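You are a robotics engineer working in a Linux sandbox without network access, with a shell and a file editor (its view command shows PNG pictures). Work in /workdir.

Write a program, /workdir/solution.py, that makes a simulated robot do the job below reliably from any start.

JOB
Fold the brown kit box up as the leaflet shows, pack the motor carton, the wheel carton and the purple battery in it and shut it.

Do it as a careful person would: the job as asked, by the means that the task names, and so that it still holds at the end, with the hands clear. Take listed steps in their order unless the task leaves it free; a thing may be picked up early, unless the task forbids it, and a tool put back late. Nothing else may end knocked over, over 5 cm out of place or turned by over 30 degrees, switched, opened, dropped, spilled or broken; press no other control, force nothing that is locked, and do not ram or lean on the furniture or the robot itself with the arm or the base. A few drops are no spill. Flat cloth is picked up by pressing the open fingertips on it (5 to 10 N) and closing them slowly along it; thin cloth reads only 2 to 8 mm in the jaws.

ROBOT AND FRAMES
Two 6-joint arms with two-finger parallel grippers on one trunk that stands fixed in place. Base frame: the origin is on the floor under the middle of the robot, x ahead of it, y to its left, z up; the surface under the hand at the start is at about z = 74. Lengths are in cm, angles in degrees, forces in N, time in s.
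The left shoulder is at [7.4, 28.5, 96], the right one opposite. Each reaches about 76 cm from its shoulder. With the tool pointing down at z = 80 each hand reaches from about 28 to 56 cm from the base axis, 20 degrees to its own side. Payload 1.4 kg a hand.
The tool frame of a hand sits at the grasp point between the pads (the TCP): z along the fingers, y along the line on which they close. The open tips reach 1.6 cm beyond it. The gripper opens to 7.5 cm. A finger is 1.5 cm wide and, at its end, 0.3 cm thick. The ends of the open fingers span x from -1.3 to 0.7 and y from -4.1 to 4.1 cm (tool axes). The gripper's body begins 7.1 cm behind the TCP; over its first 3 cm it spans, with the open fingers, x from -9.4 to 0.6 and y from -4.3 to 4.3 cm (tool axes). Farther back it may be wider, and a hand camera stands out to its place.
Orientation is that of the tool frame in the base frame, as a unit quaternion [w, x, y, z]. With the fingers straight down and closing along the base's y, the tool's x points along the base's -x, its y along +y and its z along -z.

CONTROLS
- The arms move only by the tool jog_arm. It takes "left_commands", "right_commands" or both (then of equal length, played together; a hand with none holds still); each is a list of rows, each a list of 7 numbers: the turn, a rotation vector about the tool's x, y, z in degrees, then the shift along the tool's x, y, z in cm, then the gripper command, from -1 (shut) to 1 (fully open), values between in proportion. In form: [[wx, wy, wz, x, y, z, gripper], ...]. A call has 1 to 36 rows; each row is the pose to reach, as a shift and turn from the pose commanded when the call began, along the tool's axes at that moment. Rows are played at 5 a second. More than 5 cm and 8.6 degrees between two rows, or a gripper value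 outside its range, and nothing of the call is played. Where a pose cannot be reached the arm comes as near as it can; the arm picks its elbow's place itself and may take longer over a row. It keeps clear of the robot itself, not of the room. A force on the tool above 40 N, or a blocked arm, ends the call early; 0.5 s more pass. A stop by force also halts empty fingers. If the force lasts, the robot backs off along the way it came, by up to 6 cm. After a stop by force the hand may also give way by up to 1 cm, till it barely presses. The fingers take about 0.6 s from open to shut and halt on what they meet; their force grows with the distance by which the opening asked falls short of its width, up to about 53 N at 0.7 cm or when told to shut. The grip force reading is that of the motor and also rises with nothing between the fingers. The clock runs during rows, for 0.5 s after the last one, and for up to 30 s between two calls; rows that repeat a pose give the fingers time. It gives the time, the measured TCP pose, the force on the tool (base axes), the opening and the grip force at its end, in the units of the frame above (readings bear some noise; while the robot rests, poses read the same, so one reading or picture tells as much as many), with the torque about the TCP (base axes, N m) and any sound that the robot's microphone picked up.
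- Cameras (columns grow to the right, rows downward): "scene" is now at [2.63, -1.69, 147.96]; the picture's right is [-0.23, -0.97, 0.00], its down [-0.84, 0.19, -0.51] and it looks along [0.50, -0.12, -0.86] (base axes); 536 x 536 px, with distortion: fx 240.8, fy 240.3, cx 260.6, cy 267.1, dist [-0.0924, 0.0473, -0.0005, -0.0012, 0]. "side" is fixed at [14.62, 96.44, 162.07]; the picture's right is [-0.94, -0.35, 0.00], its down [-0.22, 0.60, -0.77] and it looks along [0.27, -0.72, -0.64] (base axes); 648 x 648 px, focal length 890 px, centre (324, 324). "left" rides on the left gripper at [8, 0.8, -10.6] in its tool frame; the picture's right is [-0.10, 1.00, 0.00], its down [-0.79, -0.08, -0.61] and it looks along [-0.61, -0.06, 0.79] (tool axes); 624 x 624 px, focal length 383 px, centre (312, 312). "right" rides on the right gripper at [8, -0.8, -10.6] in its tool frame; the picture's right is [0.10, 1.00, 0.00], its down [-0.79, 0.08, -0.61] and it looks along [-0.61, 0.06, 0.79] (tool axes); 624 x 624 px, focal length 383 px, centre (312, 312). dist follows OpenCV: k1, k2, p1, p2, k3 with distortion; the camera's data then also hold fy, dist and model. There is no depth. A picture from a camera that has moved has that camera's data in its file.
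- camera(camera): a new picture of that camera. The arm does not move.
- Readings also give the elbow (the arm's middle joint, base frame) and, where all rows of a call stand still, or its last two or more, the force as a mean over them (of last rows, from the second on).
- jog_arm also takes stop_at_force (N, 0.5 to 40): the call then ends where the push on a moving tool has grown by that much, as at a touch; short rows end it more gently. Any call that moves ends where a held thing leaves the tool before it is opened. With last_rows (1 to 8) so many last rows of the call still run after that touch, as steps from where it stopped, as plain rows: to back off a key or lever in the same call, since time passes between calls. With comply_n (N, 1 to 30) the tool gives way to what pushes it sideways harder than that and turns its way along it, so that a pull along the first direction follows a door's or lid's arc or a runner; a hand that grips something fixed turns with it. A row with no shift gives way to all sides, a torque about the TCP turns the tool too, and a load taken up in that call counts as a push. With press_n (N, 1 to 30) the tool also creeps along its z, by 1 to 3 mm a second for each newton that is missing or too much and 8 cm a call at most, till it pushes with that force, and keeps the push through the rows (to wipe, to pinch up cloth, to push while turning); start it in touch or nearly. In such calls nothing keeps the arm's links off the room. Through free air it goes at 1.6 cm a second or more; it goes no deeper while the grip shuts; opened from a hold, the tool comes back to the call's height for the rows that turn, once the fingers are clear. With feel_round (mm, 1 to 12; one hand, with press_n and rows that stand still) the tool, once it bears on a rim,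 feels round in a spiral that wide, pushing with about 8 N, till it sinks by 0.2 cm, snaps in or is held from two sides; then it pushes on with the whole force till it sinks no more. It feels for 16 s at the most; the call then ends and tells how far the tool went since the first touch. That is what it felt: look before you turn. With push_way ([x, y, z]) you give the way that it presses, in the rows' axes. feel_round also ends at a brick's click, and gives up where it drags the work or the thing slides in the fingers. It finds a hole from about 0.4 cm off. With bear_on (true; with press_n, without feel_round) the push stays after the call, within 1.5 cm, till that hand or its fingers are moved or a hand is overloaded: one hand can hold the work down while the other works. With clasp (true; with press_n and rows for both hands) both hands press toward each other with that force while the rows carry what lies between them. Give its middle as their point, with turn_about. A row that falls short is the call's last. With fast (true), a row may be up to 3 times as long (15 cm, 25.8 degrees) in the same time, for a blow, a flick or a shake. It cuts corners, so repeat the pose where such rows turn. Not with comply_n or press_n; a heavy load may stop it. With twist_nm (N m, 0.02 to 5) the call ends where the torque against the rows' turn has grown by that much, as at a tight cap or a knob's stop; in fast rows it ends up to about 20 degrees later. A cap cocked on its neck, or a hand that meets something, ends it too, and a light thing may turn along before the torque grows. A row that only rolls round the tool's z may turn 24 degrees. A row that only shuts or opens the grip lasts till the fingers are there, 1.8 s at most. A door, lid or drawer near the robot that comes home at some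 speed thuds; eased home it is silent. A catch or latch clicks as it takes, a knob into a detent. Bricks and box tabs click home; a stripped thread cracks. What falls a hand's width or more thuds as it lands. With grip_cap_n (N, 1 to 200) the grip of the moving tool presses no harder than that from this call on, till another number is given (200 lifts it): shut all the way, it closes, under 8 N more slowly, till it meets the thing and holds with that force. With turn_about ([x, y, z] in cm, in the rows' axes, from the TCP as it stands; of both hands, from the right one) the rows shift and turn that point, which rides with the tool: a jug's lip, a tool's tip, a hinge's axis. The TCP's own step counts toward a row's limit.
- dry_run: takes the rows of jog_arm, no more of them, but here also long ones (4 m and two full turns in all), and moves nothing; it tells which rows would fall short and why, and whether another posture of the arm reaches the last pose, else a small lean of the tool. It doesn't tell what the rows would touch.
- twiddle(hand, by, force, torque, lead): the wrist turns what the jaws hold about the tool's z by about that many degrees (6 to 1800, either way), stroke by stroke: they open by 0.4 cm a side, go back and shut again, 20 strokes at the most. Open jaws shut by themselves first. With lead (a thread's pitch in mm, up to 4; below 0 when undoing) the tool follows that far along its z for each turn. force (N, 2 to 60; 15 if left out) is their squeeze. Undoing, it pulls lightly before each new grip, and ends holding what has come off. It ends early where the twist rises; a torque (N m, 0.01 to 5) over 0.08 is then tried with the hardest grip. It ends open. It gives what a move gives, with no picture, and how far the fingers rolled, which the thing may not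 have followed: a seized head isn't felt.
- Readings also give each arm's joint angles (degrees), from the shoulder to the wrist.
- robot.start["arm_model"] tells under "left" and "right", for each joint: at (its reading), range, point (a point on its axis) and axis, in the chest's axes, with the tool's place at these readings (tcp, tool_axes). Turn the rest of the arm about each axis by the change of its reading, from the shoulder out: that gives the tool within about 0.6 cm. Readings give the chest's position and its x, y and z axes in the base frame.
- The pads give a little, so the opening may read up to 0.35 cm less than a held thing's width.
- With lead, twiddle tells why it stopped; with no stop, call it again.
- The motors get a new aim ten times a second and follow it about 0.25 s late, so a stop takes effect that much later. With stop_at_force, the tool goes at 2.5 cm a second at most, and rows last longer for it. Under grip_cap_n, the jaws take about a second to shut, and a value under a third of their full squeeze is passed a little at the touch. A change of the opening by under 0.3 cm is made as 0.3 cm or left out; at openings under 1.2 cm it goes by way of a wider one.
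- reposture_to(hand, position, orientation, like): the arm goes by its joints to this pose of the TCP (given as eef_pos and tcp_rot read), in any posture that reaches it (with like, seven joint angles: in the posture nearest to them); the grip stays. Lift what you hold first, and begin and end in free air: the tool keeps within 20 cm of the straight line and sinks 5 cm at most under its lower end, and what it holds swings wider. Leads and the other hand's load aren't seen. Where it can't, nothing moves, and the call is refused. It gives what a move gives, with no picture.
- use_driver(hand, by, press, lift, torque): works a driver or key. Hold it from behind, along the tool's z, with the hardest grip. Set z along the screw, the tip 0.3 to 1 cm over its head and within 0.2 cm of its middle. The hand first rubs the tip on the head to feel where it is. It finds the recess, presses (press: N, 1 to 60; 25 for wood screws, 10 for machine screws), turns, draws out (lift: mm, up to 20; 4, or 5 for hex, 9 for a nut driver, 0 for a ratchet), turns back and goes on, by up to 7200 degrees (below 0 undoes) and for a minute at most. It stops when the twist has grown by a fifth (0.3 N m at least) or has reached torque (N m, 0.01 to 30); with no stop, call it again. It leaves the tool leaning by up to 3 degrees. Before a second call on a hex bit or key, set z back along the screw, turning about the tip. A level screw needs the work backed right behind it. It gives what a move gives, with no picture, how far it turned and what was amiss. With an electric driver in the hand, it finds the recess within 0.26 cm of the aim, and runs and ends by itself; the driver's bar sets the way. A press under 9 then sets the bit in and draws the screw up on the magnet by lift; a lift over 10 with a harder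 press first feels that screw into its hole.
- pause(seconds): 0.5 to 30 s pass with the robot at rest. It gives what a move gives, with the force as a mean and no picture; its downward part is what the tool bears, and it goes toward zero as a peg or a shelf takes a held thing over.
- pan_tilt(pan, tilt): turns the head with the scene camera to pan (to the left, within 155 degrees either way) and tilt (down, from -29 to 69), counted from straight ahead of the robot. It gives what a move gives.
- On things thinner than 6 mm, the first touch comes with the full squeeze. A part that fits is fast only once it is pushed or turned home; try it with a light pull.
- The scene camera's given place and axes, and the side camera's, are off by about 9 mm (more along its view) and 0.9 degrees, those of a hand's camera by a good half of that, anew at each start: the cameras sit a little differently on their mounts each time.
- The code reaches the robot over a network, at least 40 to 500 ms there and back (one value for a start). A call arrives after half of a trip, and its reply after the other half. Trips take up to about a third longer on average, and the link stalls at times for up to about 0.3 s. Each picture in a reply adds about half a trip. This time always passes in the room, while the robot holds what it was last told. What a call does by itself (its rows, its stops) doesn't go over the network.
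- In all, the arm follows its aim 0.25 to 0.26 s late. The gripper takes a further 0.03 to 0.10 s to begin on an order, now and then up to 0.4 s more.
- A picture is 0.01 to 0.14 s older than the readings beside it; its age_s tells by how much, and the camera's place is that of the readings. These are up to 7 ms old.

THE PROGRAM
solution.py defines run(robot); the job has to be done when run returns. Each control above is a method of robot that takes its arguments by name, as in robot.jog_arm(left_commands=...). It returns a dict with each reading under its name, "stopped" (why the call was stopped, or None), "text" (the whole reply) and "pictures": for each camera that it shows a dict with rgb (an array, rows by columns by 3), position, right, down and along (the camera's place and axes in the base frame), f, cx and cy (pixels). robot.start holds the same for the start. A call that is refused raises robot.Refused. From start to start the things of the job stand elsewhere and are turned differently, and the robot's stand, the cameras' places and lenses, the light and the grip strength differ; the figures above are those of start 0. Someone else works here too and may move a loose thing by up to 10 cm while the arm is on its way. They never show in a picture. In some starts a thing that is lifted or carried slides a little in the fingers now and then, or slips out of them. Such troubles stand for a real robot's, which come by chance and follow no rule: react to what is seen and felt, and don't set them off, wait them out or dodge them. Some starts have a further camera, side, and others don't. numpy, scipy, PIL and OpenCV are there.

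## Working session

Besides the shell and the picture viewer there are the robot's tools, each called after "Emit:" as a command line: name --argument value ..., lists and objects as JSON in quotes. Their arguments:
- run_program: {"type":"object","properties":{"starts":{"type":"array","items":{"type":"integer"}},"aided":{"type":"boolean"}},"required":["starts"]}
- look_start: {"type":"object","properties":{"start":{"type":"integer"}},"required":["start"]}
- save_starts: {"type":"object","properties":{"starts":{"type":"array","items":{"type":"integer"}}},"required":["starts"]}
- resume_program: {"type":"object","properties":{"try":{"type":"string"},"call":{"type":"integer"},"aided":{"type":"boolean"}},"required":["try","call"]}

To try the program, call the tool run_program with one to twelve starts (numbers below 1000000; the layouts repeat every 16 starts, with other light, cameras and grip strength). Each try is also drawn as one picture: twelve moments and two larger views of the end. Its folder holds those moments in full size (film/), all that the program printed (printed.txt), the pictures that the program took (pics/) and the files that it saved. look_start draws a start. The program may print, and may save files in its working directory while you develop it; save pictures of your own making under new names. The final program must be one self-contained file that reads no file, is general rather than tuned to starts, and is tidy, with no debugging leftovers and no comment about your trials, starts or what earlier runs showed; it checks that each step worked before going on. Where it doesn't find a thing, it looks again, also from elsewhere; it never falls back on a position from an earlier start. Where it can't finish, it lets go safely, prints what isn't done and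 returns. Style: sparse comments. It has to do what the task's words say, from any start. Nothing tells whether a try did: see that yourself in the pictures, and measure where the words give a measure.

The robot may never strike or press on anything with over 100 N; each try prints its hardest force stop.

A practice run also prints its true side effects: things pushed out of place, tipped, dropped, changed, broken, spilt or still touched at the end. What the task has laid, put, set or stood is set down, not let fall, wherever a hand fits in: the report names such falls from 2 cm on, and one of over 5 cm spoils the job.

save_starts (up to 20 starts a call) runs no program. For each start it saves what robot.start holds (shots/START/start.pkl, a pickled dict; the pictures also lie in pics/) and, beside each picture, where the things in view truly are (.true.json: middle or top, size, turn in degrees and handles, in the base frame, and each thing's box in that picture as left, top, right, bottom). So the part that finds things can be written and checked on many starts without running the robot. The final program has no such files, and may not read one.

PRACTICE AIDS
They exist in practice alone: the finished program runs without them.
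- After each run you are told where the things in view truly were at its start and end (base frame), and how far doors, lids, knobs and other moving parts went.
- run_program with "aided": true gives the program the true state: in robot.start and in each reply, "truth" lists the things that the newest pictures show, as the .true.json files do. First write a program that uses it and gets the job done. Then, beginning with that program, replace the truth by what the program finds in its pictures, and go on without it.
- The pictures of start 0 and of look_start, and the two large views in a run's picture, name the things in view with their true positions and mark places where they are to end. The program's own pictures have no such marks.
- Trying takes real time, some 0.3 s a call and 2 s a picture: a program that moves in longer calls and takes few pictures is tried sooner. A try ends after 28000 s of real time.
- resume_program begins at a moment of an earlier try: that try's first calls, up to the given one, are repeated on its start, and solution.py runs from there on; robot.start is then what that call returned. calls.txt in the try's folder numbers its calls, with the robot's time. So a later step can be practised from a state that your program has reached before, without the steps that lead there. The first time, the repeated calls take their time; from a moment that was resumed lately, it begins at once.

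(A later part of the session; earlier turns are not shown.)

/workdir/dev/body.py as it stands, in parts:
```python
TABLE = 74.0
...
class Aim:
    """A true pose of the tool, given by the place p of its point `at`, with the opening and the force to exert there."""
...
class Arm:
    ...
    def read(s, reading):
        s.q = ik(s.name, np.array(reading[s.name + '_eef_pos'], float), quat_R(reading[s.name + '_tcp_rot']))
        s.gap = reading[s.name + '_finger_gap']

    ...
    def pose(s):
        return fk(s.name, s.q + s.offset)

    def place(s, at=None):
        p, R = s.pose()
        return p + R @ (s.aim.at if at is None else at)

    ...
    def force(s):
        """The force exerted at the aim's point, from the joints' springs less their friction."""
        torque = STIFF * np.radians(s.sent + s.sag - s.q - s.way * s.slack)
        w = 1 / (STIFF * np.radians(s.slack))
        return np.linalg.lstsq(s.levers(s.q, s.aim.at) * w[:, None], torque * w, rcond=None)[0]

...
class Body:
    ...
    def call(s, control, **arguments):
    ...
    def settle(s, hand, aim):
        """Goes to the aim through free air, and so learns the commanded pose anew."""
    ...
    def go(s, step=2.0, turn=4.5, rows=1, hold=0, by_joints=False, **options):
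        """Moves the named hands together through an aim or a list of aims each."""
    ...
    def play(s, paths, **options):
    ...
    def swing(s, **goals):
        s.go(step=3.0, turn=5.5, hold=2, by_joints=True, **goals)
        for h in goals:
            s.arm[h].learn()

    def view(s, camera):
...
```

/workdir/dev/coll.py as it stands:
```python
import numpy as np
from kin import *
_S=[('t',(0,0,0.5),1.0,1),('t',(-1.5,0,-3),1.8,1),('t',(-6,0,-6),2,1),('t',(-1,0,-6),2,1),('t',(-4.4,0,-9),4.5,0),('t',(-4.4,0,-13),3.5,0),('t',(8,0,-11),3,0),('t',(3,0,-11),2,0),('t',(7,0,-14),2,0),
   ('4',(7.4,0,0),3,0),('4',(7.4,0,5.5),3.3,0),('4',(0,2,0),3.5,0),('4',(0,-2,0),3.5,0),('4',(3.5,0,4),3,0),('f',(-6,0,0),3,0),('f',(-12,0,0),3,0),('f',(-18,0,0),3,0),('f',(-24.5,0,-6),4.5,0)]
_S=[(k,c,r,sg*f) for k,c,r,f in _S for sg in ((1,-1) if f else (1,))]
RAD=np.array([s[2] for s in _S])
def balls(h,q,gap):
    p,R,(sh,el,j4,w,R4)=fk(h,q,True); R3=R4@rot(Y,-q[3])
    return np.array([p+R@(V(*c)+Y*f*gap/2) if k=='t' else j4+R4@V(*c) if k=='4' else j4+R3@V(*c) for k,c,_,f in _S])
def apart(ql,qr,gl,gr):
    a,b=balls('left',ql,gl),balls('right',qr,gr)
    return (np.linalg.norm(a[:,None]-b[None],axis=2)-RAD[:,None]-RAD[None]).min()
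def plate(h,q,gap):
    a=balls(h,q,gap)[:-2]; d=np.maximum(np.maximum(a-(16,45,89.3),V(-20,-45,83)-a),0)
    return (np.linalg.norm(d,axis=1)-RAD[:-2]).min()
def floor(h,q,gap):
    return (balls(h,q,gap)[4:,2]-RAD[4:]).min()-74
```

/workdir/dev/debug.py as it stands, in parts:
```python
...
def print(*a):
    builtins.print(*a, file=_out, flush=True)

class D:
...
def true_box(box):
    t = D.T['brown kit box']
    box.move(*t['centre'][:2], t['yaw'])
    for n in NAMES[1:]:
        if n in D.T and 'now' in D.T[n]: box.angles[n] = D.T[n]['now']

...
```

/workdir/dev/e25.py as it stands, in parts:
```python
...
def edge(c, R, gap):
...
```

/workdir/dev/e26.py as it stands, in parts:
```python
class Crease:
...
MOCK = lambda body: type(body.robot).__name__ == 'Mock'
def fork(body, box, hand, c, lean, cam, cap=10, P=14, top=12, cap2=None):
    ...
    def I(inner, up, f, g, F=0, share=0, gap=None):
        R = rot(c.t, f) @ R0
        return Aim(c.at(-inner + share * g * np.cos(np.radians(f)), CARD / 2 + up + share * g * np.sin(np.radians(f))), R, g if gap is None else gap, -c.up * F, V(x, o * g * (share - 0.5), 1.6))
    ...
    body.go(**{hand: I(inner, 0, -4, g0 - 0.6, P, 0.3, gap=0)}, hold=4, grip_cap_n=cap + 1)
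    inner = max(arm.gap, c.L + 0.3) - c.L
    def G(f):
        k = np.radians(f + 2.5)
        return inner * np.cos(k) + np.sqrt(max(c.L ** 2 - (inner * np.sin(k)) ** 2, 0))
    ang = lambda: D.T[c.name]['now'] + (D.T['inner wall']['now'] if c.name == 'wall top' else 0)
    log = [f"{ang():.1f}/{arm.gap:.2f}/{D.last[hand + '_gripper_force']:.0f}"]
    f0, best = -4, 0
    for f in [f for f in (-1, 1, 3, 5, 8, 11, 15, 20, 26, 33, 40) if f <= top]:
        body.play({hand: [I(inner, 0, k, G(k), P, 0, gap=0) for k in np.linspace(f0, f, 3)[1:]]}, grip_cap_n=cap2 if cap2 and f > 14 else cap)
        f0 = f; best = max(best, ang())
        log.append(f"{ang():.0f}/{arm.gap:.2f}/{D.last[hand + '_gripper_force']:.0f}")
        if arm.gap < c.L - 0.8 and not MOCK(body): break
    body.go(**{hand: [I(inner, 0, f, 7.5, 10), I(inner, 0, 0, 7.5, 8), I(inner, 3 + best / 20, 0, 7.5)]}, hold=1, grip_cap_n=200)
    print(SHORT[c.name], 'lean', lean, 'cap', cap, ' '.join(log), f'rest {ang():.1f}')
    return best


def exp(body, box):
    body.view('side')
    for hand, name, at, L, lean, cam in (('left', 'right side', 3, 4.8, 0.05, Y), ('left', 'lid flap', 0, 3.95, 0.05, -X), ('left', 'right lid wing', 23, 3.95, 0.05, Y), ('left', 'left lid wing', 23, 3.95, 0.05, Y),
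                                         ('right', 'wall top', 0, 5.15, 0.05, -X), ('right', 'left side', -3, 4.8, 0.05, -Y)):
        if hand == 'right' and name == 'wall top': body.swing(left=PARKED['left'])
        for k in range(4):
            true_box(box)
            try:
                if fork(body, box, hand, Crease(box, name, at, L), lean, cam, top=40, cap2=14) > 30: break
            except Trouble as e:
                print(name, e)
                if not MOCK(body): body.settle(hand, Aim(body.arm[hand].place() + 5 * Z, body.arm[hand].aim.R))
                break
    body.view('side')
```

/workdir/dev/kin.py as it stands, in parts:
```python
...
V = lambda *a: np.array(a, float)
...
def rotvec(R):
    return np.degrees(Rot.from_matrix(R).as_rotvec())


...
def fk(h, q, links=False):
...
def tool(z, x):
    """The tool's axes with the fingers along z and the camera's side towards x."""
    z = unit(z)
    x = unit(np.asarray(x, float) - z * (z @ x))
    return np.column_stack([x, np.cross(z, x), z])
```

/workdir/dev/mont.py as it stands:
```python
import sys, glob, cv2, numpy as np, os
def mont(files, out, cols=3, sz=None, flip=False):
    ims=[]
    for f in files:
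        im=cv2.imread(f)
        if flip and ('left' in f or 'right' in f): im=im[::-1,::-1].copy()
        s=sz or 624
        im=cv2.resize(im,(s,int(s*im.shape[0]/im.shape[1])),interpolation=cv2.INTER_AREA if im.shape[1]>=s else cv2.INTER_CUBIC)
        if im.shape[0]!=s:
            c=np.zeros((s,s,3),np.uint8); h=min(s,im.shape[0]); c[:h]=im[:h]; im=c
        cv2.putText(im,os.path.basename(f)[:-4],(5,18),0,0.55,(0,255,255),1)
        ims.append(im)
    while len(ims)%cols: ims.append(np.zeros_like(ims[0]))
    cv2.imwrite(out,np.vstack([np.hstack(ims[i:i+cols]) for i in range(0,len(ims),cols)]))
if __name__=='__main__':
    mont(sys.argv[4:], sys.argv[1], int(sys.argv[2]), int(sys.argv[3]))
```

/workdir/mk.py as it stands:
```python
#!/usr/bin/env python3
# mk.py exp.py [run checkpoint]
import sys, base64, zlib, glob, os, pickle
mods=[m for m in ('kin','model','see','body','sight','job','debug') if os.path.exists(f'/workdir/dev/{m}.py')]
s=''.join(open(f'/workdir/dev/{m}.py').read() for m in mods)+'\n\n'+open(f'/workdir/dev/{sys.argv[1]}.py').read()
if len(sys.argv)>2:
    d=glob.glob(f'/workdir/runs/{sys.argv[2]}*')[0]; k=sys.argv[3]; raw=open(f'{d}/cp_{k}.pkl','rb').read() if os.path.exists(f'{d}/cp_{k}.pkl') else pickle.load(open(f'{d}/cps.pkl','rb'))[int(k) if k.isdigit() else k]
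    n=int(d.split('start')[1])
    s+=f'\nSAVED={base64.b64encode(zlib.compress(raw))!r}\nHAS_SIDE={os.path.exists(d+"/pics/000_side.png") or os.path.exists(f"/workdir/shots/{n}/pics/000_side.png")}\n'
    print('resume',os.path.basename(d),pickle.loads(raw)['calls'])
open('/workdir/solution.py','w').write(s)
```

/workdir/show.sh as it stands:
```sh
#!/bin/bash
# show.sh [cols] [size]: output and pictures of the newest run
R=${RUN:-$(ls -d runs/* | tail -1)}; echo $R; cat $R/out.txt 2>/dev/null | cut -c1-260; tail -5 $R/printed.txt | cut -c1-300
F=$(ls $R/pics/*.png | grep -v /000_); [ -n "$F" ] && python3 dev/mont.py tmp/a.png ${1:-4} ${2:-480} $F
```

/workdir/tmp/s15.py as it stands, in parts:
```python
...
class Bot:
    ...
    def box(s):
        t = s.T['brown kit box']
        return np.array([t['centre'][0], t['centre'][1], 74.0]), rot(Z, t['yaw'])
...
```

Emit:
resume_program --try "020_start11" --call 29 --aided true

```text
start 11: the program ran to its end; ended at 466 s after 237 calls; force stops 0; side effects: none; picture: runs/042_start11/film.png
truly, at the start (base frame, cm): brown kit box middle [38.7, 5.2, 74.1], turned 9.0 degrees; motor carton middle [48.6, -21.8, 75.9], turned -85.0 degrees; brown kit box inside top [38.7, 5.4, 74.3], turned 9.0 degrees; wheel carton middle [41.2, -22.2, 75.6], turned -85.0 degrees; purple battery middle [33.7, -22.6, 75.2], turned -90.0 degrees; blue parts tray middle [41.2, -22.2, 74.6], turned -87.0 degrees; brown kit box inner wall middle [41.3, -11.1, 74.1], turned to 0.0 degrees (shut 90.0, open 0.0); brown kit box left side middle [27.3, 3.4, 74.1], turned to 0.0 degrees (shut 90.0, open 0.0); brown kit box left front ear middle [29.0, -7.7, 74.1], turned to -0.0 degrees (shut 90.0, open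 0.0); brown kit box wall top middle [40.9, -8.4, 74.1], turned to -0.0 degrees (shut 90.0, open 0.0); brown kit box front wall middle [40.4, -5.7, 74.1], turned to -0.0 degrees (shut 90.0, open 0.0); brown kit box left back ear middle [25.6, 14.3, 74.1], turned to 0.0 degrees (shut 90.0, open 0.0); brown kit box back wall middle [37.0, 16.2, 74.1], turned to -0.0 degrees (shut 90.0, open 0.0); brown kit box right front ear middle [51.9, -4.1, 74.1], turned to -0.0 degrees (shut 90.0, open 0.0); brown kit box left lid wing middle [24.9, 25.3, 74.1], turned to 0.0 degrees (shut 90.0, open 0.0); brown kit box right side middle [50.1, 7.0, 74.1], turned to 0.0 degrees (shut 90.0, open 0.0)
truly, at the end (base frame, cm): brown kit box middle [37.5, 4.4, 74.1], turned 9.0 degrees; motor carton middle [48.6, -22.6, 75.9], turned -86.0 degrees; brown kit box inside top [37.5, 4.6, 74.3], turned 9.0 degrees; purple battery middle [33.6, -23.2, 75.2], turned -92.0 degrees; brown kit box left side middle [26.1, 2.5, 74.2], turned to 0.3 degrees (shut 90.0, open 0.0); brown kit box left front ear middle [28.0, -8.5, 74.2], turned to 0.2 degrees (shut 90.0, open 0.0); brown kit box front wall middle [39.4, -6.5, 74.2], turned to 0.1 degrees (shut 90.0, open 0.0); brown kit box left back ear middle [24.3, 13.4, 74.2], turned to 0.3 degrees (shut 90.0, open 0.0); brown kit box wall top middle [39.8, -9.2, 74.2], turned to -0.4 degrees (shut 90.0, open 0.0); brown kit box inner wall middle [40.2, -11.9, 74.2], turned to 0.6 degrees (shut 90.0, open 0.0); brown kit box back wall middle [35.7, 15.4, 74.2], turned to 0.0 degrees (shut 90.0, open 0.0); brown kit box right side middle [49.0, 6.3, 74.2], turned to 0.2 degrees (shut 90.0, open 0.0); brown kit box right front ear middle [50.8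, -4.8, 74.2], turned to 0.3 degrees (shut 90.0, open 0.0); brown kit box left lid wing middle [23.5, 24.4, 74.2], turned to 0.2 degrees (shut 90.0, open 0.0); brown kit box lid flap middle [32.4, 35.7, 74.2], turned to 1.8 degrees (shut 90.0, open 0.0); blue parts tray middle [41.1, -23.2, 74.6], turned -89.0 degrees
truly, parts that move: brown kit box inner wall turns from 90 (shut) to 0 (open) degrees: 0 at the start, -0.3 to 13.6 on the way, 0.6 at the end; brown kit box left side turns from 90 (shut) to 0 (open) degrees: 0 at the start, 0 to 15.8 on the way, 0.3 at the end; brown kit box left front ear turns from 90 (shut) to 0 (open) degrees: -0 at the start, -0 to 0.2 on the way, 0.2 at the end; brown kit box wall top turns from 90 (shut) to 0 (open) degrees: -0 at the start, -0.5 to 6.7 on the way, -0.4 at the end; brown kit box front wall turns from 90 (shut) to 0 (open) degrees: -0 at the start, -0.2 to 0.3 on the way, 0.1 at the end; brown kit box left back ear turns from 90 (shut) to 0 (open) degrees: 0 at the start, 0 to 0.3 on the way, 0.3 at the end; brown kit box back wall turns from 90 (shut) to 0 (open) degrees: -0 at the start, -0.1 to 0.1 on the way, 0 at the end; brown kit box right front ear turns from 90 (shut) to 0 (open) degrees: -0 at the start, -0 to 0.3 on the way, 0.3 at the end
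```

```bash
cd /workdir && ./show.sh
```

```text
runs/042_start11
RS lean 0.05 cap 10 0.0/5.64/9 2/5.64/8 4/5.64/8 6/5.62/7 9/5.62/7 0/4.84/0 0/3.28/0 rest 0.1
RS lean 0.05 cap 10 1.7/4.56/8 3/4.08/12 5/4.08/12 7/4.08/12 8/4.08/11 0/1.10/0 rest 0.0
RS lean 0.05 cap 10 0.0/5.60/8 2/5.60/8 4/5.58/7 6/5.56/7 8/5.56/6 0/1.40/1 rest 0.1
RS lean 0.05 cap 10 1.3/4.82/5 3/4.28/8 5/4.26/8 6/4.26/8 8/4.26/7 0/4.10/0 0/0.00/21 rest 0.0
FLAP lean 0.05 cap 10 0.4/5.36/8 2/5.36/8 5/5.36/8 8/5.34/7 11/5.32/11 0/3.22/0 0/1.64/0 rest 0.1
FLAP lean 0.05 cap 10 0.4/5.44/10 3/5.42/9 6/5.42/9 8/5.38/7 11/5.36/6 0/3.64/0 0/1.46/0 rest 0.4
FLAP lean 0.05 cap 10 0.4/5.14/8 3/5.12/8 5/5.12/7 8/5.12/7 11/4.80/7 15/4.78/6 1/2.56/0 rest 0.8
FLAP lean 0.05 cap 10 1.0/5.40/9 3/5.40/9 6/5.38/7 10/5.08/5 2/3.76/0 2/1.60/0 rest 1.8
RLW lean 0.05 cap 10 2.4/3.72/7 3/3.44/8 5/3.44/8 7/3.44/8 8/3.44/8 0/2.02/0 rest 0.1
RLW lean 0.05 cap 10 0.7/4.56/7 2/4.56/7 4/4.56/7 7/4.56/7 9/4.28/7 11/4.26/6 0/2.96/0 rest 0.4
RLW lean 0.05 cap 10 0.3/4.80/8 2/4.80/8 4/4.80/7 7/4.78/7 10/4.78/6 0/4.64/0 0/2.44/0 rest 0.1
RLW lean 0.05 cap 10 0.6/4.44/5 3/3.84/6 5/3.84/6 7/3.58/8 9/3.58/7 10/3.58/8 0/1.50/0 rest 0.3
LLW lean 0.05 cap 10 0.4/5.20/14 3/4.96/10 6/4.96/9 8/4.96/9 11/4.94/9 0/4.76/0 0/3.18/0 0/1.32/0 rest 0.2
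LLW lean 0.05 cap 10 0.2/5.34/9 4/5.32/8 6/5.32/7 9/5.32/7 11/5.30/7 0/3.56/0 0/2.04/0 rest 0.2
LLW lean 0.05 cap 10 0.3/5.24/15 3/5.04/11 6/5.04/10 8/5.02/10 11/5.00/9 0/3.88/0 0/1.44/0 rest 0.2
LLW lean 0.05 cap 10 0.3/5.36/11 4/5.36/11 6/5.36/11 9/5.34/10 12/5.32/9 0/4.92/0 0/2.68/0 rest 0.2
WT lean 0.05 cap 10 0.0/4.44/3 0/3.16/2 rest 0.0
WT lean 0.05 cap 10 0.2/6.22/8 2/6.22/8 5/6.22/8 8/6.20/7 10/6.20/7 2/4.52/0 2/2.92/0 rest 1.6
WT lean 0.05 cap 10 0.8/6.02/7 2/6.00/7 5/6.00/7 7/6.00/7 10/5.50/5 13/4.92/6 16/4.64/7 20/4.32/9 rest 0.1
WT lean 0.05 cap 10 0.2/6.50/7 2/6.48/6 5/6.48/6 8/6.20/7 10/6.20/6 13/5.04/5 0/3.24/0 rest 0.2
LS lean 0.05 cap 10 0.2/5.98/9 3/5.98/9 5/5.96/9 7/5.96/8 10/5.94/7 13/5.92/7 0/4.16/0 0/2.56/0 rest 0.1
LS lean 0.05 cap 10 0.0/6.12/7 2/6.12/8 5/6.10/7 8/6.08/6 0/4.72/0 0/2.88/0 rest 0.3
LS lean 0.05 cap 10 0.2/6.12/9 2/6.12/8 5/6.12/7 8/6.10/7 0/4.12/0 0/1.68/0 rest 0.2
LS lean 0.05 cap 10 0.2/6.02/12 2/6.02/12 4/6.00/11 7/6.00/11 10/6.00/10 13/5.96/8 16/5.96/8 0/4.16/0 0/2.56/0 rest 0.3
```

```bash
cd /workdir && python3 - <<'E'
s=open('/workdir/dev/e26.py').read()
a=s.index("    for f in [f for f in (-1"); b=s.index("    body.go(**{hand: [I(inner, 0, f, 7.5, 10)")
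s=s[:a]+'''    for f, n, wait in top:
        body.play({hand: [I(inner, 0, k, G(k), P, 0, gap=0) for k in np.linspace(f0, f, n + 1)[1:]]}, grip_cap_n=cap2 if cap2 and f > 14 else cap)
        f0 = f; best = max(best, ang())
        log.append(f"{ang():.1f}/{arm.gap:.2f}/{D.last[hand + '_gripper_force']:.0f}")
        for w in range(wait):
            body.call('pause', seconds=4); log.append(f"({ang():.1f})")
        if arm.gap < c.L - 1.0 and not MOCK(body): break
'''+s[b:]
s=s[:s.index('def exp')]+'''def exp(body, box):
    body.view('side')
    for hand, name, at, L, lean, cam, top in (('left', 'left lid wing', 23, 3.95, 0.05, Y, [(0, 3, 3), (3, 2, 3), (5, 2, 3), (7, 2, 3)]),
                                         ('left', 'left lid wing', 23, 3.95, 0.05, Y, [(15, 5, 1), (25, 4, 1)]),
                                         ('left', 'left back ear', 11.2, 5.47, 0.05, -X, [(0, 3, 0), (4, 2, 0), (8, 2, 0), (12, 2, 0), (16, 2, 0), (22, 2, 0), (30, 2, 0)]),
                                         ('left', 'lid flap', 0, 3.95, -0.3, -X, [(0, 3, 0), (4, 2, 0), (8, 2, 0), (12, 2, 0), (16, 2, 0), (22, 2, 0), (30, 2, 0)]),
                                         ('left', 'lid flap', 0, 3.95, 0.6, -X, [(0, 3, 0), (4, 2, 0), (8, 2, 0), (12, 2, 0), (16, 2, 0), (22, 2, 0), (30, 2, 0)]),
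                                         ('left', 'right lid wing', 23, 3.95, -0.5, Y, [(0, 3, 0), (4, 2, 0), (8, 2, 0), (12, 2, 0), (16, 2, 0), (22, 2, 0), (30, 2, 0)]),
                                         ('left', 'right lid wing', 23, 3.95, 0.9, Y, [(0, 3, 0), (4, 2, 0), (8, 2, 0), (12, 2, 0), (16, 2, 0), (22, 2, 0), (30, 2, 0)]),
                                         ):
        true_box(box)
        try:
            fork(body, box, hand, Crease(box, name, at * (-1 if 'left back' in name else 1), L), lean, cam, top=top)
        except Trouble as e:
            print(name, e)
            if not MOCK(body): body.settle(hand, Aim(body.arm[hand].place() + 5 * Z, body.arm[hand].aim.R))
    body.view('side')
'''
open('/workdir/dev/e27.py','w').write(s)
E
./mk.py e27 020_start11 cal && python3 dev/mock.py 11; grep cannot tmp/out.txt
```

```text
resume 020_start11 29
mock ok 128
  near fork:800 arms/sent/plate/table/joint [45.3 44.7 -2.6  4.5 12.3]
  near fork:801 arms/sent/plate/table/joint [45.6 45.  -2.5  1.5 12.3]
  near fork:802 arms/sent/plate/table/joint [45.5 44.8 -1.9  1.5 12.3]
  near fork:811 arms/sent/plate/table/joint [35.1 34.2 -2.   1.6 12.3]
  near fork:817 arms/sent/plate/table/joint [35.5 34.8 -2.   1.7 12.3]
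```

```bash
cd /workdir && sed -i "s/('left', 'left back ear', 11.2/('left', 'right back ear', 11.2/" dev/e27.py && ./mk.py e27 020_start11 cal && python3 dev/mock.py 11; grep cannot tmp/out.txt
```

```text
resume 020_start11 29
mock ok 124
  near fork:801 arms/sent/plate/table/joint [49.5 48.7 -1.2  1.5 12.3]
  near fork:802 arms/sent/plate/table/joint [49.6 48.7 -1.   1.5 12.3]
  near fork:811 arms/sent/plate/table/joint [46.2 45.3 -1.3  1.6 12.3]
  near fork:817 arms/sent/plate/table/joint [48.  47.5 -0.1  1.7 12.3]
right back ear the left hand cannot reach [48.5 14.9 74.3]
```

Emit:
resume_program --try "020_start11" --call 29 --aided true

```text
start 11: the program ran to its end; ended at 237 s after 60 calls; force stops 0; side effects: none; picture: runs/043_start11/film.png
truly, at the start (base frame, cm): brown kit box middle [38.7, 5.2, 74.1], turned 9.0 degrees; motor carton middle [48.6, -21.8, 75.9], turned -85.0 degrees; brown kit box inside top [38.7, 5.4, 74.3], turned 9.0 degrees; wheel carton middle [41.2, -22.2, 75.6], turned -85.0 degrees; purple battery middle [33.7, -22.6, 75.2], turned -90.0 degrees; blue parts tray middle [41.2, -22.2, 74.6], turned -87.0 degrees; brown kit box inner wall middle [41.3, -11.1, 74.1], turned to 0.0 degrees (shut 90.0, open 0.0); brown kit box left side middle [27.3, 3.4, 74.1], turned to 0.0 degrees (shut 90.0, open 0.0); brown kit box left front ear middle [29.0, -7.7, 74.1], turned to -0.0 degrees (shut 90.0, open 0.0); brown kit box wall top middle [40.9, -8.4, 74.1], turned to -0.0 degrees (shut 90.0, open 0.0); brown kit box front wall middle [40.4, -5.7, 74.1], turned to -0.0 degrees (shut 90.0, open 0.0); brown kit box left back ear middle [25.6, 14.3, 74.1], turned to 0.0 degrees (shut 90.0, open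 0.0); brown kit box back wall middle [37.0, 16.2, 74.1], turned to -0.0 degrees (shut 90.0, open 0.0); brown kit box right front ear middle [51.9, -4.1, 74.1], turned to -0.0 degrees (shut 90.0, open 0.0); brown kit box left lid wing middle [24.9, 25.3, 74.1], turned to 0.0 degrees (shut 90.0, open 0.0); brown kit box right side middle [50.1, 7.0, 74.1], turned to 0.0 degrees (shut 90.0, open 0.0)
truly, at the end (base frame, cm): brown kit box middle [38.1, 5.5, 74.2], turned 12.0 degrees; motor carton middle [48.6, -21.8, 75.9], turned -85.0 degrees; brown kit box inside top [38.0, 5.6, 74.3], turned 12.0 degrees; wheel carton middle [41.2, -22.2, 75.6], turned -85.0 degrees; purple battery middle [33.7, -22.6, 75.2], turned -90.0 degrees; brown kit box right lid wing middle [43.8, 29.1, 74.2], turned to 0.0 degrees (shut 90.0, open 0.0); brown kit box right back ear middle [47.1, 18.6, 74.2], turned to 1.1 degrees (shut 90.0, open 0.0); brown kit box lid middle [33.6, 26.6, 74.1], turned to 0.0 degrees (shut 90.0, open 0.0); brown kit box lid flap middle [31.5, 36.5, 74.2], turned to 0.2 degrees (shut 90.0, open 0.0); brown kit box back wall middle [35.8, 16.3, 74.2], turned to -0.0 degrees (shut 90.0, open 0.0); brown kit box left lid wing middle [23.2, 24.8, 74.2], turned to 0.3 degrees (shut 90.0, open 0.0); brown kit box right side middle [49.4, 7.9, 74.2], turned to 0.2 degrees (shut 90.0, open 0.0); box leaflet middle [69.7, 18.1, 87.3], turned -85.0 degrees; brown kit box left back ear middle [24.5, 13.9, 74.2], turned to 0.0 degrees (shut 90.0, open 0.0); brown kit box left side middle [26.7, 3.1, 74.2], turned to 0.1 degrees (shut 90.0, open 0.0); blue parts tray middle [41.2, -22.2, 74.6], turned -87.0 degrees
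truly, parts that move: brown kit box inner wall turns from 90 (shut) to 0 (open) degrees: 0 at the start, 0 to 0 on the way, 0 at the end; brown kit box left side turns from 90 (shut) to 0 (open) degrees: 0 at the start, 0 to 0.1 on the way, 0.1 at the end; brown kit box left front ear turns from 90 (shut) to 0 (open) degrees: -0 at the start, -0 to -0 on the way, 0 at the end; brown kit box wall top turns from 90 (shut) to 0 (open) degrees: -0 at the start, -0 to -0 on the way, -0 at the end; brown kit box front wall turns from 90 (shut) to 0 (open) degrees: -0 at the start, -0 to -0 on the way, 0 at the end; brown kit box left back ear turns from 90 (shut) to 0 (open) degrees: 0 at the start, 0 to 0 on the way, 0 at the end; brown kit box back wall turns from 90 (shut) to 0 (open) degrees: -0 at the start, -0.1 to 0.1 on the way, -0 at the end; brown kit box right front ear turns from 90 (shut) to 0 (open) degrees: -0 at the start, -0 to -0 on the way, 0 at the end
```

```bash
cd /workdir && ./show.sh
```

```text
runs/043_start11
LLW lean 0.05 cap 10 0.3/5.36/11 5.0/5.36/9 (5.1) (5.1) (5.2) 9.2/5.32/8 (9.3) (9.4) (9.4) 11.0/5.30/7 (11.0) (11.0) (11.0) 0.1/4.88/0 (0.2) (0.2) (0.2) rest 0.2
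LLW lean 0.05 cap 10 0.1/5.64/7 0.1/1.96/0 (0.1) rest 0.2
RBE lean 0.05 cap 10 0.0/6.66/7 2.7/6.64/7 7.9/6.38/8 12.5/6.36/7 0.8/4.32/0 rest 1.1
FLAP lean -0.3 cap 10 0.3/5.12/9 3.9/5.12/9 8.6/5.08/8 13.5/5.08/6 0.1/3.64/0 0.1/2.04/0 rest 0.1
   !! 75 left hand out of reach, approached as far as the arm can: row 1 (row 1: the arm would meet the robot's body; short by 1.2 cm and 1.0 degrees)
lid flap a move fell short
RLW lean -0.5 cap 10 2.3/3.80/7 3.5/3.78/7 6.5/3.78/7 0.1/2.82/0 rest 0.1
RLW lean 0.9 cap 10 2.8/3.92/4 0.0/1.68/1 rest 0.0
```

```bash
cd /workdir && python3 - <<'E'
s=open('/workdir/dev/e27.py').read()
s=s.replace('''log.append(f"{ang():.1f}/{arm.gap:.2f}/{D.last[hand + '_gripper_force']:.0f}")''','''pp, RR = arm.pose(); fr = np.degrees(np.arcsin(o * RR[:, 1] @ c.up)); tipo = pp + RR @ V(0, o * arm.gap / 2, 1.6) - c.o; tipi = pp + RR @ V(0, -o * arm.gap / 2, 1.6) - c.o
        log.append(f"\\n  f {f:.1f} roll {fr:.2f} th {ang():.1f} gap {arm.gap:.2f} N {D.last[hand + '_gripper_force']:.1f} outer up {tipo @ c.up:.2f} t {tipo @ c.t:.2f} inner n {tipi @ c.n:.2f} up {tipi @ c.up:.2f} edge up {c.L * np.sin(np.radians(ang())):.2f} M {np.array(D.last[hand + '_moment']) @ c.t:.2f}")''')
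s=s[:s.index('for hand, name, at, L, lean, cam, top in')]+'''steps = [(f, 1, 0) for f in np.arange(-3, 16, 1.0)]
    for hand, name, at, L, lean, cam, top in (('left', 'right side', 3, 4.8, 0.05, Y, steps), ('left', 'right back ear', 11.2, 5.47, 0.05, -X, steps)):
'''+s[s.index("        true_box(box)\n        try"):]
open('/workdir/dev/e28.py','w').write(s)
E
./mk.py e28 020_start11 cal && python3 dev/mock.py 11; grep cannot tmp/out.txt
```

```text
resume 020_start11 29
mock ok 58
```

Emit:
resume_program --try "020_start11" --call 29 --aided true

```text
start 11: the program ran to its end; ended at 134 s after 41 calls; force stops 0; side effects: none; picture: runs/044_start11/film.png
truly, at the start (base frame, cm): brown kit box middle [38.7, 5.2, 74.1], turned 9.0 degrees; motor carton middle [48.6, -21.8, 75.9], turned -85.0 degrees; brown kit box inside top [38.7, 5.4, 74.3], turned 9.0 degrees; wheel carton middle [41.2, -22.2, 75.6], turned -85.0 degrees; purple battery middle [33.7, -22.6, 75.2], turned -90.0 degrees; blue parts tray middle [41.2, -22.2, 74.6], turned -87.0 degrees; brown kit box inner wall middle [41.3, -11.1, 74.1], turned to 0.0 degrees (shut 90.0, open 0.0); brown kit box left side middle [27.3, 3.4, 74.1], turned to 0.0 degrees (shut 90.0, open 0.0); brown kit box left front ear middle [29.0, -7.7, 74.1], turned to -0.0 degrees (shut 90.0, open 0.0); brown kit box wall top middle [40.9, -8.4, 74.1], turned to -0.0 degrees (shut 90.0, open 0.0); brown kit box front wall middle [40.4, -5.7, 74.1], turned to -0.0 degrees (shut 90.0, open 0.0); brown kit box left back ear middle [25.6, 14.3, 74.1], turned to 0.0 degrees (shut 90.0, open 0.0); brown kit box back wall middle [37.0, 16.2, 74.1], turned to -0.0 degrees (shut 90.0, open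 0.0); brown kit box right front ear middle [51.9, -4.1, 74.1], turned to -0.0 degrees (shut 90.0, open 0.0); brown kit box left lid wing middle [24.9, 25.3, 74.1], turned to 0.0 degrees (shut 90.0, open 0.0); brown kit box right side middle [50.1, 7.0, 74.1], turned to 0.0 degrees (shut 90.0, open 0.0)
truly, at the end (base frame, cm): brown kit box middle [38.8, 5.3, 74.1], turned 9.0 degrees; motor carton middle [48.6, -21.8, 75.9], turned -85.0 degrees; brown kit box inside top [38.8, 5.5, 74.3], turned 9.0 degrees; wheel carton middle [41.2, -22.2, 75.6], turned -85.0 degrees; purple battery middle [33.7, -22.6, 75.2], turned -90.0 degrees; brown kit box right back ear middle [48.6, 17.9, 74.3], turned to 2.3 degrees (shut 90.0, open 0.0); brown kit box right lid wing middle [46.0, 28.6, 74.2], turned to 0.0 degrees (shut 90.0, open 0.0); brown kit box right side middle [50.2, 7.0, 74.2], turned to 0.0 degrees (shut 90.0, open 0.0); brown kit box back wall middle [37.1, 16.3, 74.2], turned to 0.0 degrees (shut 90.0, open 0.0); brown kit box lid middle [35.6, 26.7, 74.2], turned to -0.0 degrees (shut 90.0, open 0.0); box leaflet middle [69.7, 18.1, 87.3], turned -85.0 degrees; brown kit box right front ear middle [51.9, -4.1, 74.2], turned to 0.0 degrees (shut 90.0, open 0.0); brown kit box left back ear middle [25.7, 14.5, 74.2], turned to 0.0 degrees (shut 90.0, open 0.0); brown kit box lid flap middle [34.1, 36.7, 74.1], turned to -0.0 degrees (shut 90.0, open 0.0); brown kit box left lid wing middle [25.1, 25.4, 74.2], turned to -0.0 degrees (shut 90.0, open 0.0); brown kit box front wall middle [40.4, -5.7, 74.2], turned to 0.1 degrees (shut 90.0, open 0.0)
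truly, parts that move: brown kit box inner wall turns from 90 (shut) to 0 (open) degrees: 0 at the start, 0 to 0 on the way, -0 at the end; brown kit box left side turns from 90 (shut) to 0 (open) degrees: 0 at the start, 0 to 0 on the way, -0 at the end; brown kit box left front ear turns from 90 (shut) to 0 (open) degrees: -0 at the start, -0 to -0 on the way, -0 at the end; brown kit box wall top turns from 90 (shut) to 0 (open) degrees: -0 at the start, -0 to -0 on the way, -0 at the end; brown kit box front wall turns from 90 (shut) to 0 (open) degrees: -0 at the start, -0 to 0.3 on the way, 0.1 at the end; brown kit box left back ear turns from 90 (shut) to 0 (open) degrees: 0 at the start, 0 to 0 on the way, 0 at the end; brown kit box back wall turns from 90 (shut) to 0 (open) degrees: -0 at the start, -0 to 0.1 on the way, 0 at the end; brown kit box right front ear turns from 90 (shut) to 0 (open) degrees: -0 at the start, -0 to -0 on the way, 0 at the end
```

```bash
cd /workdir && ./show.sh
```

```text
runs/044_start11
RS lean 0.05 cap 10 1.3/4.92/6 
  f -3.0 roll -3.05 th 0.7 gap 4.74 N 6.0 outer up -0.51 t 0.58 inner n -0.14 up -0.25 edge up 0.06 M -0.33 
  f -2.0 roll -2.35 th 1.2 gap 4.72 N 6.2 outer up -0.38 t 0.63 inner n -0.12 up -0.19 edge up 0.10 M -0.53 
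  f -1.0 roll -1.47 th 2.2 gap 4.72 N 5.9 outer up -0.30 t 0.66 inner n -0.19 up -0.18 edge up 0.18 M -0.50 
  f 0.0 roll -0.11 th 3.6 gap 4.44 N 6.5 outer up -0.18 t 0.75 inner n 0.02 up -0.18 edge up 0.30 M -0.57 
  f 1.0 roll 0.69 th 4.4 gap 4.44 N 6.1 outer up -0.11 t 0.74 inner n 0.02 up -0.16 edge up 0.37 M -0.57 
  f 2.0 roll 1.43 th 5.0 gap 4.44 N 6.2 outer up -0.07 t 0.73 inner n 0.01 up -0.18 edge up 0.42 M -0.56 
  f 3.0 roll 2.62 th 6.1 gap 4.44 N 6.4 outer up 0.06 t 0.75 inner n -0.03 up -0.15 edge up 0.51 M -0.59 
  f 4.0 roll 3.67 th 6.9 gap 4.44 N 6.6 outer up 0.14 t 0.73 inner n -0.02 up -0.15 edge up 0.58 M -0.63 
  f 5.0 roll 4.49 th 7.8 gap 4.44 N 6.6 outer up 0.23 t 0.75 inner n -0.04 up -0.12 edge up 0.65 M -0.55 
  f 6.0 roll 5.61 th 8.6 gap 4.44 N 6.1 outer up 0.30 t 0.76 inner n -0.07 up -0.14 edge up 0.72 M -0.58 
  f 7.0 roll 6.51 th 9.0 gap 4.44 N 6.3 outer up 0.38 t 0.78 inner n -0.09 up -0.13 edge up 0.75 M -0.55 
  f 8.0 roll 7.58 th 0.1 gap 3.38 N 0.1 outer up 0.30 t 0.66 inner n 0.21 up -0.15 edge up 0.01 M -0.28 rest 0.1
RBE lean 0.05 cap 10 0.2/6.22/7 
  f -3.0 roll -2.02 th 0.2 gap 6.22 N 7.5 outer up -0.54 t 0.10 inner n -0.30 up -0.32 edge up 0.02 M -0.40 
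  f -2.0 roll -2.00 th 0.4 gap 6.22 N 7.5 outer up -0.55 t 0.07 inner n -0.39 up -0.33 edge up 0.04 M -0.52 
  f -1.0 roll -0.94 th 1.5 gap 6.22 N 7.3 outer up -0.46 t 0.10 inner n -0.38 up -0.36 edge up 0.14 M -0.50 
  f 0.0 roll 0.09 th 2.6 gap 6.22 N 6.4 outer up -0.32 t 0.06 inner n -0.40 up -0.33 edge up 0.25 M -0.54 
  f 1.0 roll 1.14 th 3.8 gap 6.22 N 6.4 outer up -0.20 t 0.08 inner n -0.39 up -0.32 edge up 0.36 M -0.54 
  f 2.0 roll 1.84 th 4.9 gap 6.22 N 6.8 outer up -0.11 t 0.09 inner n -0.41 up -0.31 edge up 0.47 M -0.56 
  f 3.0 roll 3.11 th 6.2 gap 6.20 N 5.6 outer up 0.02 t 0.07 inner n -0.40 up -0.32 edge up 0.59 M -0.52 
  f 4.0 roll 5.20 th 7.9 gap 5.30 N 5.3 outer up 0.23 t 0.11 inner n 0.37 up -0.25 edge up 0.75 M -0.48 
  f 5.0 roll 5.79 th 8.0 gap 5.28 N 6.3 outer up 0.23 t 0.09 inner n 0.40 up -0.30 edge up 0.76 M -0.43 
  f 6.0 roll 6.82 th 9.1 gap 5.28 N 6.2 outer up 0.34 t 0.10 inner n 0.39 up -0.29 edge up 0.87 M -0.48 
  f 7.0 roll 8.21 th 10.9 gap 5.04 N 9.0 outer up 0.50 t 0.13 inner n 0.58 up -0.22 edge up 1.03 M -0.43 
  f 8.0 roll 8.44 th 10.9 gap 5.04 N 8.2 outer up 0.51 t 0.13 inner n 0.58 up -0.23 edge up 1.03 M -0.48 
  f 9.0 roll 9.85 th 12.4 gap 5.04 N 8.2 outer up 0.62 t 0.12 inner n 0.57 up -0.24 edge up 1.17 M -0.47 
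  f 10.0 roll 10.80 th 13.3 gap 5.04 N 8.2 outer up 0.75 t 0.11 inner n 0.56 up -0.20 edge up 1.26 M -0.42 
  f 11.0 roll 11.71 th 14.2 gap 5.04 N 8.1 outer up 0.83 t 0.11 inner n 0.56 up -0.20 edge up 1.34 M -0.42 
  f 12.0 roll 12.66 th 15.3 gap 5.04 N 8.5 outer up 0.91 t 0.10 inner n 0.53 up -0.19 edge up 1.44 M -0.44 
  f 13.0 roll 13.47 th 16.0 gap 5.04 N 8.0 outer up 0.99 t 0.11 inner n 0.53 up -0.19 edge up 1.51 M -0.45 
  f 14.0 roll 14.77 th 17.2 gap 5.04 N 7.9 outer up 1.09 t 0.12 inner n 0.53 up -0.20 edge up 1.62 M -0.41 
  f 15.0 roll 15.83 th 18.4 gap 5.04 N 8.0 outer up 1.22 t 0.12 inner n 0.51 up -0.16 edge up 1.73 M -0.41 rest 2.3
```

```bash
cd /workdir && python3 - <<'E'
s=open('/workdir/dev/e25.py').read()
s=s[:s.index('def exp')]+'''def exp(body, box):
    mock = type(body.robot).__name__ == 'Mock'
    body.view('side'); true_box(box)
    H = lambda F=0, N=0, up=0: Aim(box.at(-3, 4, 0.3 + up), box.R @ tool(V(0, 0.7, -1), -Y), 7.5, box.R @ V(N, 0, -F), V(0.6, 0, 1.6))
    t = lambda a: V(-np.tan(np.radians(a)), 0, -1)
    G = {'pad0': (tool(t(0), Y), 7.5), 'pad+8': (tool(t(8), Y), 7.5), 'back0': (tool(t(0), Y), 0), 'back-10': (tool(t(-10), Y), 0), 'back7': (tool(t(7) - 0.25 * Y, Y), 0),
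         '+x-5': (tool(t(-5), -X), 0), '+x-15': (tool(t(-15), -X), 0), '-x0': (tool(t(0), V(0.8, 0.6, 0)), 0)}
    body.swing(right=H(up=4))
    for name, (R, gap) in G.items():
        for N in (5,):
            p0 = box.place; true_box(box)
            S = edge(Crease(box, 'right side', 4, 4.8), box.R @ R, gap)
            log = [(box.place - p0).round(1)]
            try:
                body.swing(left=S(0, out=0.6, up=3))
                body.go(right=[H(), H(14), H(14, N / 2)], left=[S(0, out=0.6), S(0, out=0.6, down=2), S(0, N=N + 1, down=2)], step=0.7, hold=1)
                log.append(body.arm['left'].force().round(1) @ box.R)
                for a in (4, 8, 11, 14, 17, 20, 23, 26):
                    body.go(left=S(a, N=N, T=1.5), rows=2); th = D.T['right side']['now']; log.append(f"{th:.1f}/{np.degrees((body.arm['left'].place()[2] - TABLE) / 4.8):.1f}")
                    if (a > 11 and th < 1.5 or th > 11) and not mock: break
                log.append(body.arm['left'].force().round(1) @ box.R)
                body.go(right=[H(14, N / 2), H(14), H(0), H(up=1)], left=[S(0, N=N, down=2), S(0), S(0, out=1), S(0, out=1, up=3)])
            except Trouble as e:
                log.append(str(e)[:60])
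                if not mock:
                    body.settle('left', Aim(box.at(14, 4, 5), body.arm['left'].aim.R)); body.settle('right', H(up=3))
            print(name, N, *log, 'rest', D.T['right side']['now'])
'''
open('/workdir/dev/e29.py','w').write(s)
E
./mk.py e29 020_start11 cal && python3 dev/mock.py 11; grep cannot tmp/out.txt
```

```text
resume 020_start11 29
mock ok 154
  near exp:813 arms/sent/plate/table/joint [-1.  -0.9 12.6  4.4  9. ]
  near exp:814 arms/sent/plate/table/joint [-2.  -0.8 10.5  3.4 10.2]
  near exp:817 arms/sent/plate/table/joint [-2.  -1.5 11.8  3.4 10.7]
  near exp:820 arms/sent/plate/table/joint [-2.  -0.8 10.5  3.4  6.8]
```

```bash
cd /workdir && sed -i 's/box.at(-3, 4, 0.3 + up), box.R @ tool(V(0, 0.7, -1), -Y)/box.at(-4.5, 4, 0.3 + up), box.R @ tool(V(0, 0.85, -1), -Y)/' dev/e29.py && ./mk.py e29 020_start11 cal && python3 dev/mock.py 11; grep cannot tmp/out.txt
```

```text
resume 020_start11 29
mock ok 155
  near exp:813 arms/sent/plate/table/joint [ 0.2  0.8 10.7  3.1  9. ]
  near exp:814 arms/sent/plate/table/joint [-0.7  0.7  9.1  2.1 10.2]
  near exp:817 arms/sent/plate/table/joint [-0.7  0.6 10.3  2.1 10.7]
  near exp:820 arms/sent/plate/table/joint [-0.8  1.4  9.1  2.1  6.8]
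```

Emit:
resume_program --try "020_start11" --call 29 --aided true

```text
start 11: the program ran to its end; ended at 212 s after 73 calls; force stops 0; side effects: none; picture: runs/045_start11/film.png
truly, at the start (base frame, cm): brown kit box middle [38.7, 5.2, 74.1], turned 9.0 degrees; motor carton middle [48.6, -21.8, 75.9], turned -85.0 degrees; brown kit box inside top [38.7, 5.4, 74.3], turned 9.0 degrees; wheel carton middle [41.2, -22.2, 75.6], turned -85.0 degrees; purple battery middle [33.7, -22.6, 75.2], turned -90.0 degrees; blue parts tray middle [41.2, -22.2, 74.6], turned -87.0 degrees; brown kit box inner wall middle [41.3, -11.1, 74.1], turned to 0.0 degrees (shut 90.0, open 0.0); brown kit box left side middle [27.3, 3.4, 74.1], turned to 0.0 degrees (shut 90.0, open 0.0); brown kit box left front ear middle [29.0, -7.7, 74.1], turned to -0.0 degrees (shut 90.0, open 0.0); brown kit box wall top middle [40.9, -8.4, 74.1], turned to -0.0 degrees (shut 90.0, open 0.0); brown kit box front wall middle [40.4, -5.7, 74.1], turned to -0.0 degrees (shut 90.0, open 0.0); brown kit box left back ear middle [25.6, 14.3, 74.1], turned to 0.0 degrees (shut 90.0, open 0.0); brown kit box back wall middle [37.0, 16.2, 74.1], turned to -0.0 degrees (shut 90.0, open 0.0); brown kit box right front ear middle [51.9, -4.1, 74.1], turned to -0.0 degrees (shut 90.0, open 0.0); brown kit box left lid wing middle [24.9, 25.3, 74.1], turned to 0.0 degrees (shut 90.0, open 0.0); brown kit box right side middle [50.1, 7.0, 74.1], turned to 0.0 degrees (shut 90.0, open 0.0)
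truly, at the end (base frame, cm): brown kit box middle [38.8, 5.3, 74.1], turned 9.0 degrees; motor carton middle [48.6, -21.8, 75.9], turned -85.0 degrees; brown kit box inside top [38.7, 5.5, 74.3], turned 9.0 degrees; wheel carton middle [41.2, -22.2, 75.6], turned -85.0 degrees; purple battery middle [33.7, -22.6, 75.2], turned -90.0 degrees; brown kit box right side middle [50.2, 7.1, 74.1], turned to 0.0 degrees (shut 90.0, open 0.0); brown kit box left side middle [27.3, 3.6, 74.2], turned to 0.1 degrees (shut 90.0, open 0.0); brown kit box back wall middle [37.0, 16.3, 74.2], turned to 0.0 degrees (shut 90.0, open 0.0); brown kit box right back ear middle [48.5, 18.0, 74.2], turned to 0.9 degrees (shut 90.0, open 0.0); brown kit box left back ear middle [25.6, 14.4, 74.2], turned to 0.1 degrees (shut 90.0, open 0.0); brown kit box front wall middle [40.5, -5.6, 74.2], turned to 0.0 degrees (shut 90.0, open 0.0); brown kit box right front ear middle [51.9, -4.0, 74.2], turned to 0.0 degrees (shut 90.0, open 0.0); brown kit box left front ear middle [29.1, -7.6, 74.2], turned to -0.0 degrees (shut 90.0, open 0.0); box leaflet middle [69.7, 18.1, 87.3], turned -85.0 degrees; brown kit box wall top middle [40.9, -8.3, 74.2], turned to 0.0 degrees (shut 90.0, open 0.0); brown kit box lid middle [35.4, 26.7, 74.2], turned to -0.0 degrees (shut 90.0, open 0.0)
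truly, parts that move: brown kit box inner wall turns from 90 (shut) to 0 (open) degrees: 0 at the start, 0 to 0 on the way, 0 at the end; brown kit box left side turns from 90 (shut) to 0 (open) degrees: 0 at the start, 0 to 0.1 on the way, 0.1 at the end; brown kit box left front ear turns from 90 (shut) to 0 (open) degrees: -0 at the start, -0 to -0 on the way, -0 at the end; brown kit box wall top turns from 90 (shut) to 0 (open) degrees: -0 at the start, -0 to -0 on the way, 0 at the end; brown kit box front wall turns from 90 (shut) to 0 (open) degrees: -0 at the start, -0 to 0.1 on the way, 0 at the end; brown kit box left back ear turns from 90 (shut) to 0 (open) degrees: 0 at the start, 0 to 0.1 on the way, 0.1 at the end; brown kit box back wall turns from 90 (shut) to 0 (open) degrees: -0 at the start, -0 to 0.1 on the way, 0 at the end; brown kit box right front ear turns from 90 (shut) to 0 (open) degrees: -0 at the start, -0 to 0.1 on the way, 0 at the end
```

```bash
cd /workdir && ./show.sh
```

```text
runs/045_start11
pad0 5 [0. 0. 0.] [-5.21  0.32 -1.  ] 0.1/1.4 0.0/2.0 0.0/2.7 0.0/3.0 [-1.36 -0.29  0.3 ] rest 0.0
pad+8 5 [0. 0. 0.] [-5.13  0.21 -0.7 ] 2.5/1.1 2.6/1.6 2.7/1.6 2.8/1.7 4.0/2.8 5.0/3.9 5.6/4.5 7.6/6.7 [-5.74  0.2   4.9 ] rest 0.0
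back0 5 [0.  0.1 0. ] [-5.02  0.29 -2.1 ] 2.1/0.9 3.4/2.7 3.9/3.4 4.5/3.9 4.5/3.9 5.4/4.8 6.6/5.9 0.2/12.9 [-0.66  0.31 -0.4 ] rest 0.0
back-10 5 [0. 0. 0.] [-5.13  0.21 -1.9 ] 0.1/-1.4 0.3/-1.1 2.4/1.1 3.4/1.8 4.4/2.8 6.6/5.0 6.7/5.3 9.8/8.5 [-6.    0.44  2.5 ] rest 0.0
back7 5 [0. 0. 0.] [-5.28 -0.08 -3.1 ] 1.9/1.0 2.7/2.6 2.9/2.7 1.0/9.8 [ 0.04 -0.41 -0.1 ] rest 0.0
+x-5 5 [0. 0. 0.] [-5.41  0.35 -0.9 ] 0.8/0.2 1.1/0.7 3.9/3.5 5.7/5.9 6.4/6.5 0.6/9.7 [-1.21 -0.62  2.5 ] rest 0.0
+x-15 5 [0. 0. 0.] [-6.15 -0.44 -1.7 ] 0.0/-0.8 0.0/-0.5 0.0/-0.4 0.0/-0.2 [-6.43 -0.3   3.7 ] rest 0.0
-x0 5 [0. 0. 0.] [-5.52 -0.34  0.4 ] 2.1/0.5 2.5/1.2 2.6/1.6 2.1/5.0 0.0/4.2 [-1.07 -0.34  2.  ] rest 0.0
```

```bash
cd /workdir && cat > dev/e30.py <<'E'
def exp(body, box):
    mock = type(body.robot).__name__ == 'Mock'
    body.view('side'); true_box(box)
    h = 'left'; arm = body.arm[h]
    for u in (8, -6):
      H = lambda F=0, up=0: Aim(box.at(u, 4, 0.3 + up), box.R @ tool(V(0, -0.05, -1), Y), 6.5, box.R @ V(0, 0, -F), V(0.6, 0, 1.6))
      def err():
        p, R = fk(h, arm.sent); p2, R2 = fk(h, arm.q)
        return f"off {np.linalg.norm(p - p2):.1f} cm {np.linalg.norm(rotvec(R.T @ R2)):.0f} deg dq {(arm.sent - arm.q).round(0)} F {D.last[h + '_force']}"
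      for mode in 'abc':
        body.swing(left=H(up=3))
        try:
            body.go(left=[H(), H(14)], hold=1, step=0.7)
            if mode == 'a':
                for F in range(17, 33, 3):
                    body.go(left=H(F), hold=1); print(u, mode, F, err())
            if mode == 'b':
                body.go(left=H(26), hold=2, rows=20); print(u, mode, err())
            if mode == 'c':
                r = body.go(left=H(14), hold=20, press_n=24); print(u, mode, err(), r['text'][:100])
                body.call('pause', seconds=1); print(err())
                body.go(left=H(14), hold=2); print(err())
            body.go(left=[H(), H(up=3)])
        except Trouble as e:
            print(u, mode, e)
        body.settle(h, H(up=3))
E
./mk.py e30 020_start11 cal && python3 dev/mock.py 11; grep cannot tmp/out.txt
```

```text
resume 020_start11 29
mock ok 87
```

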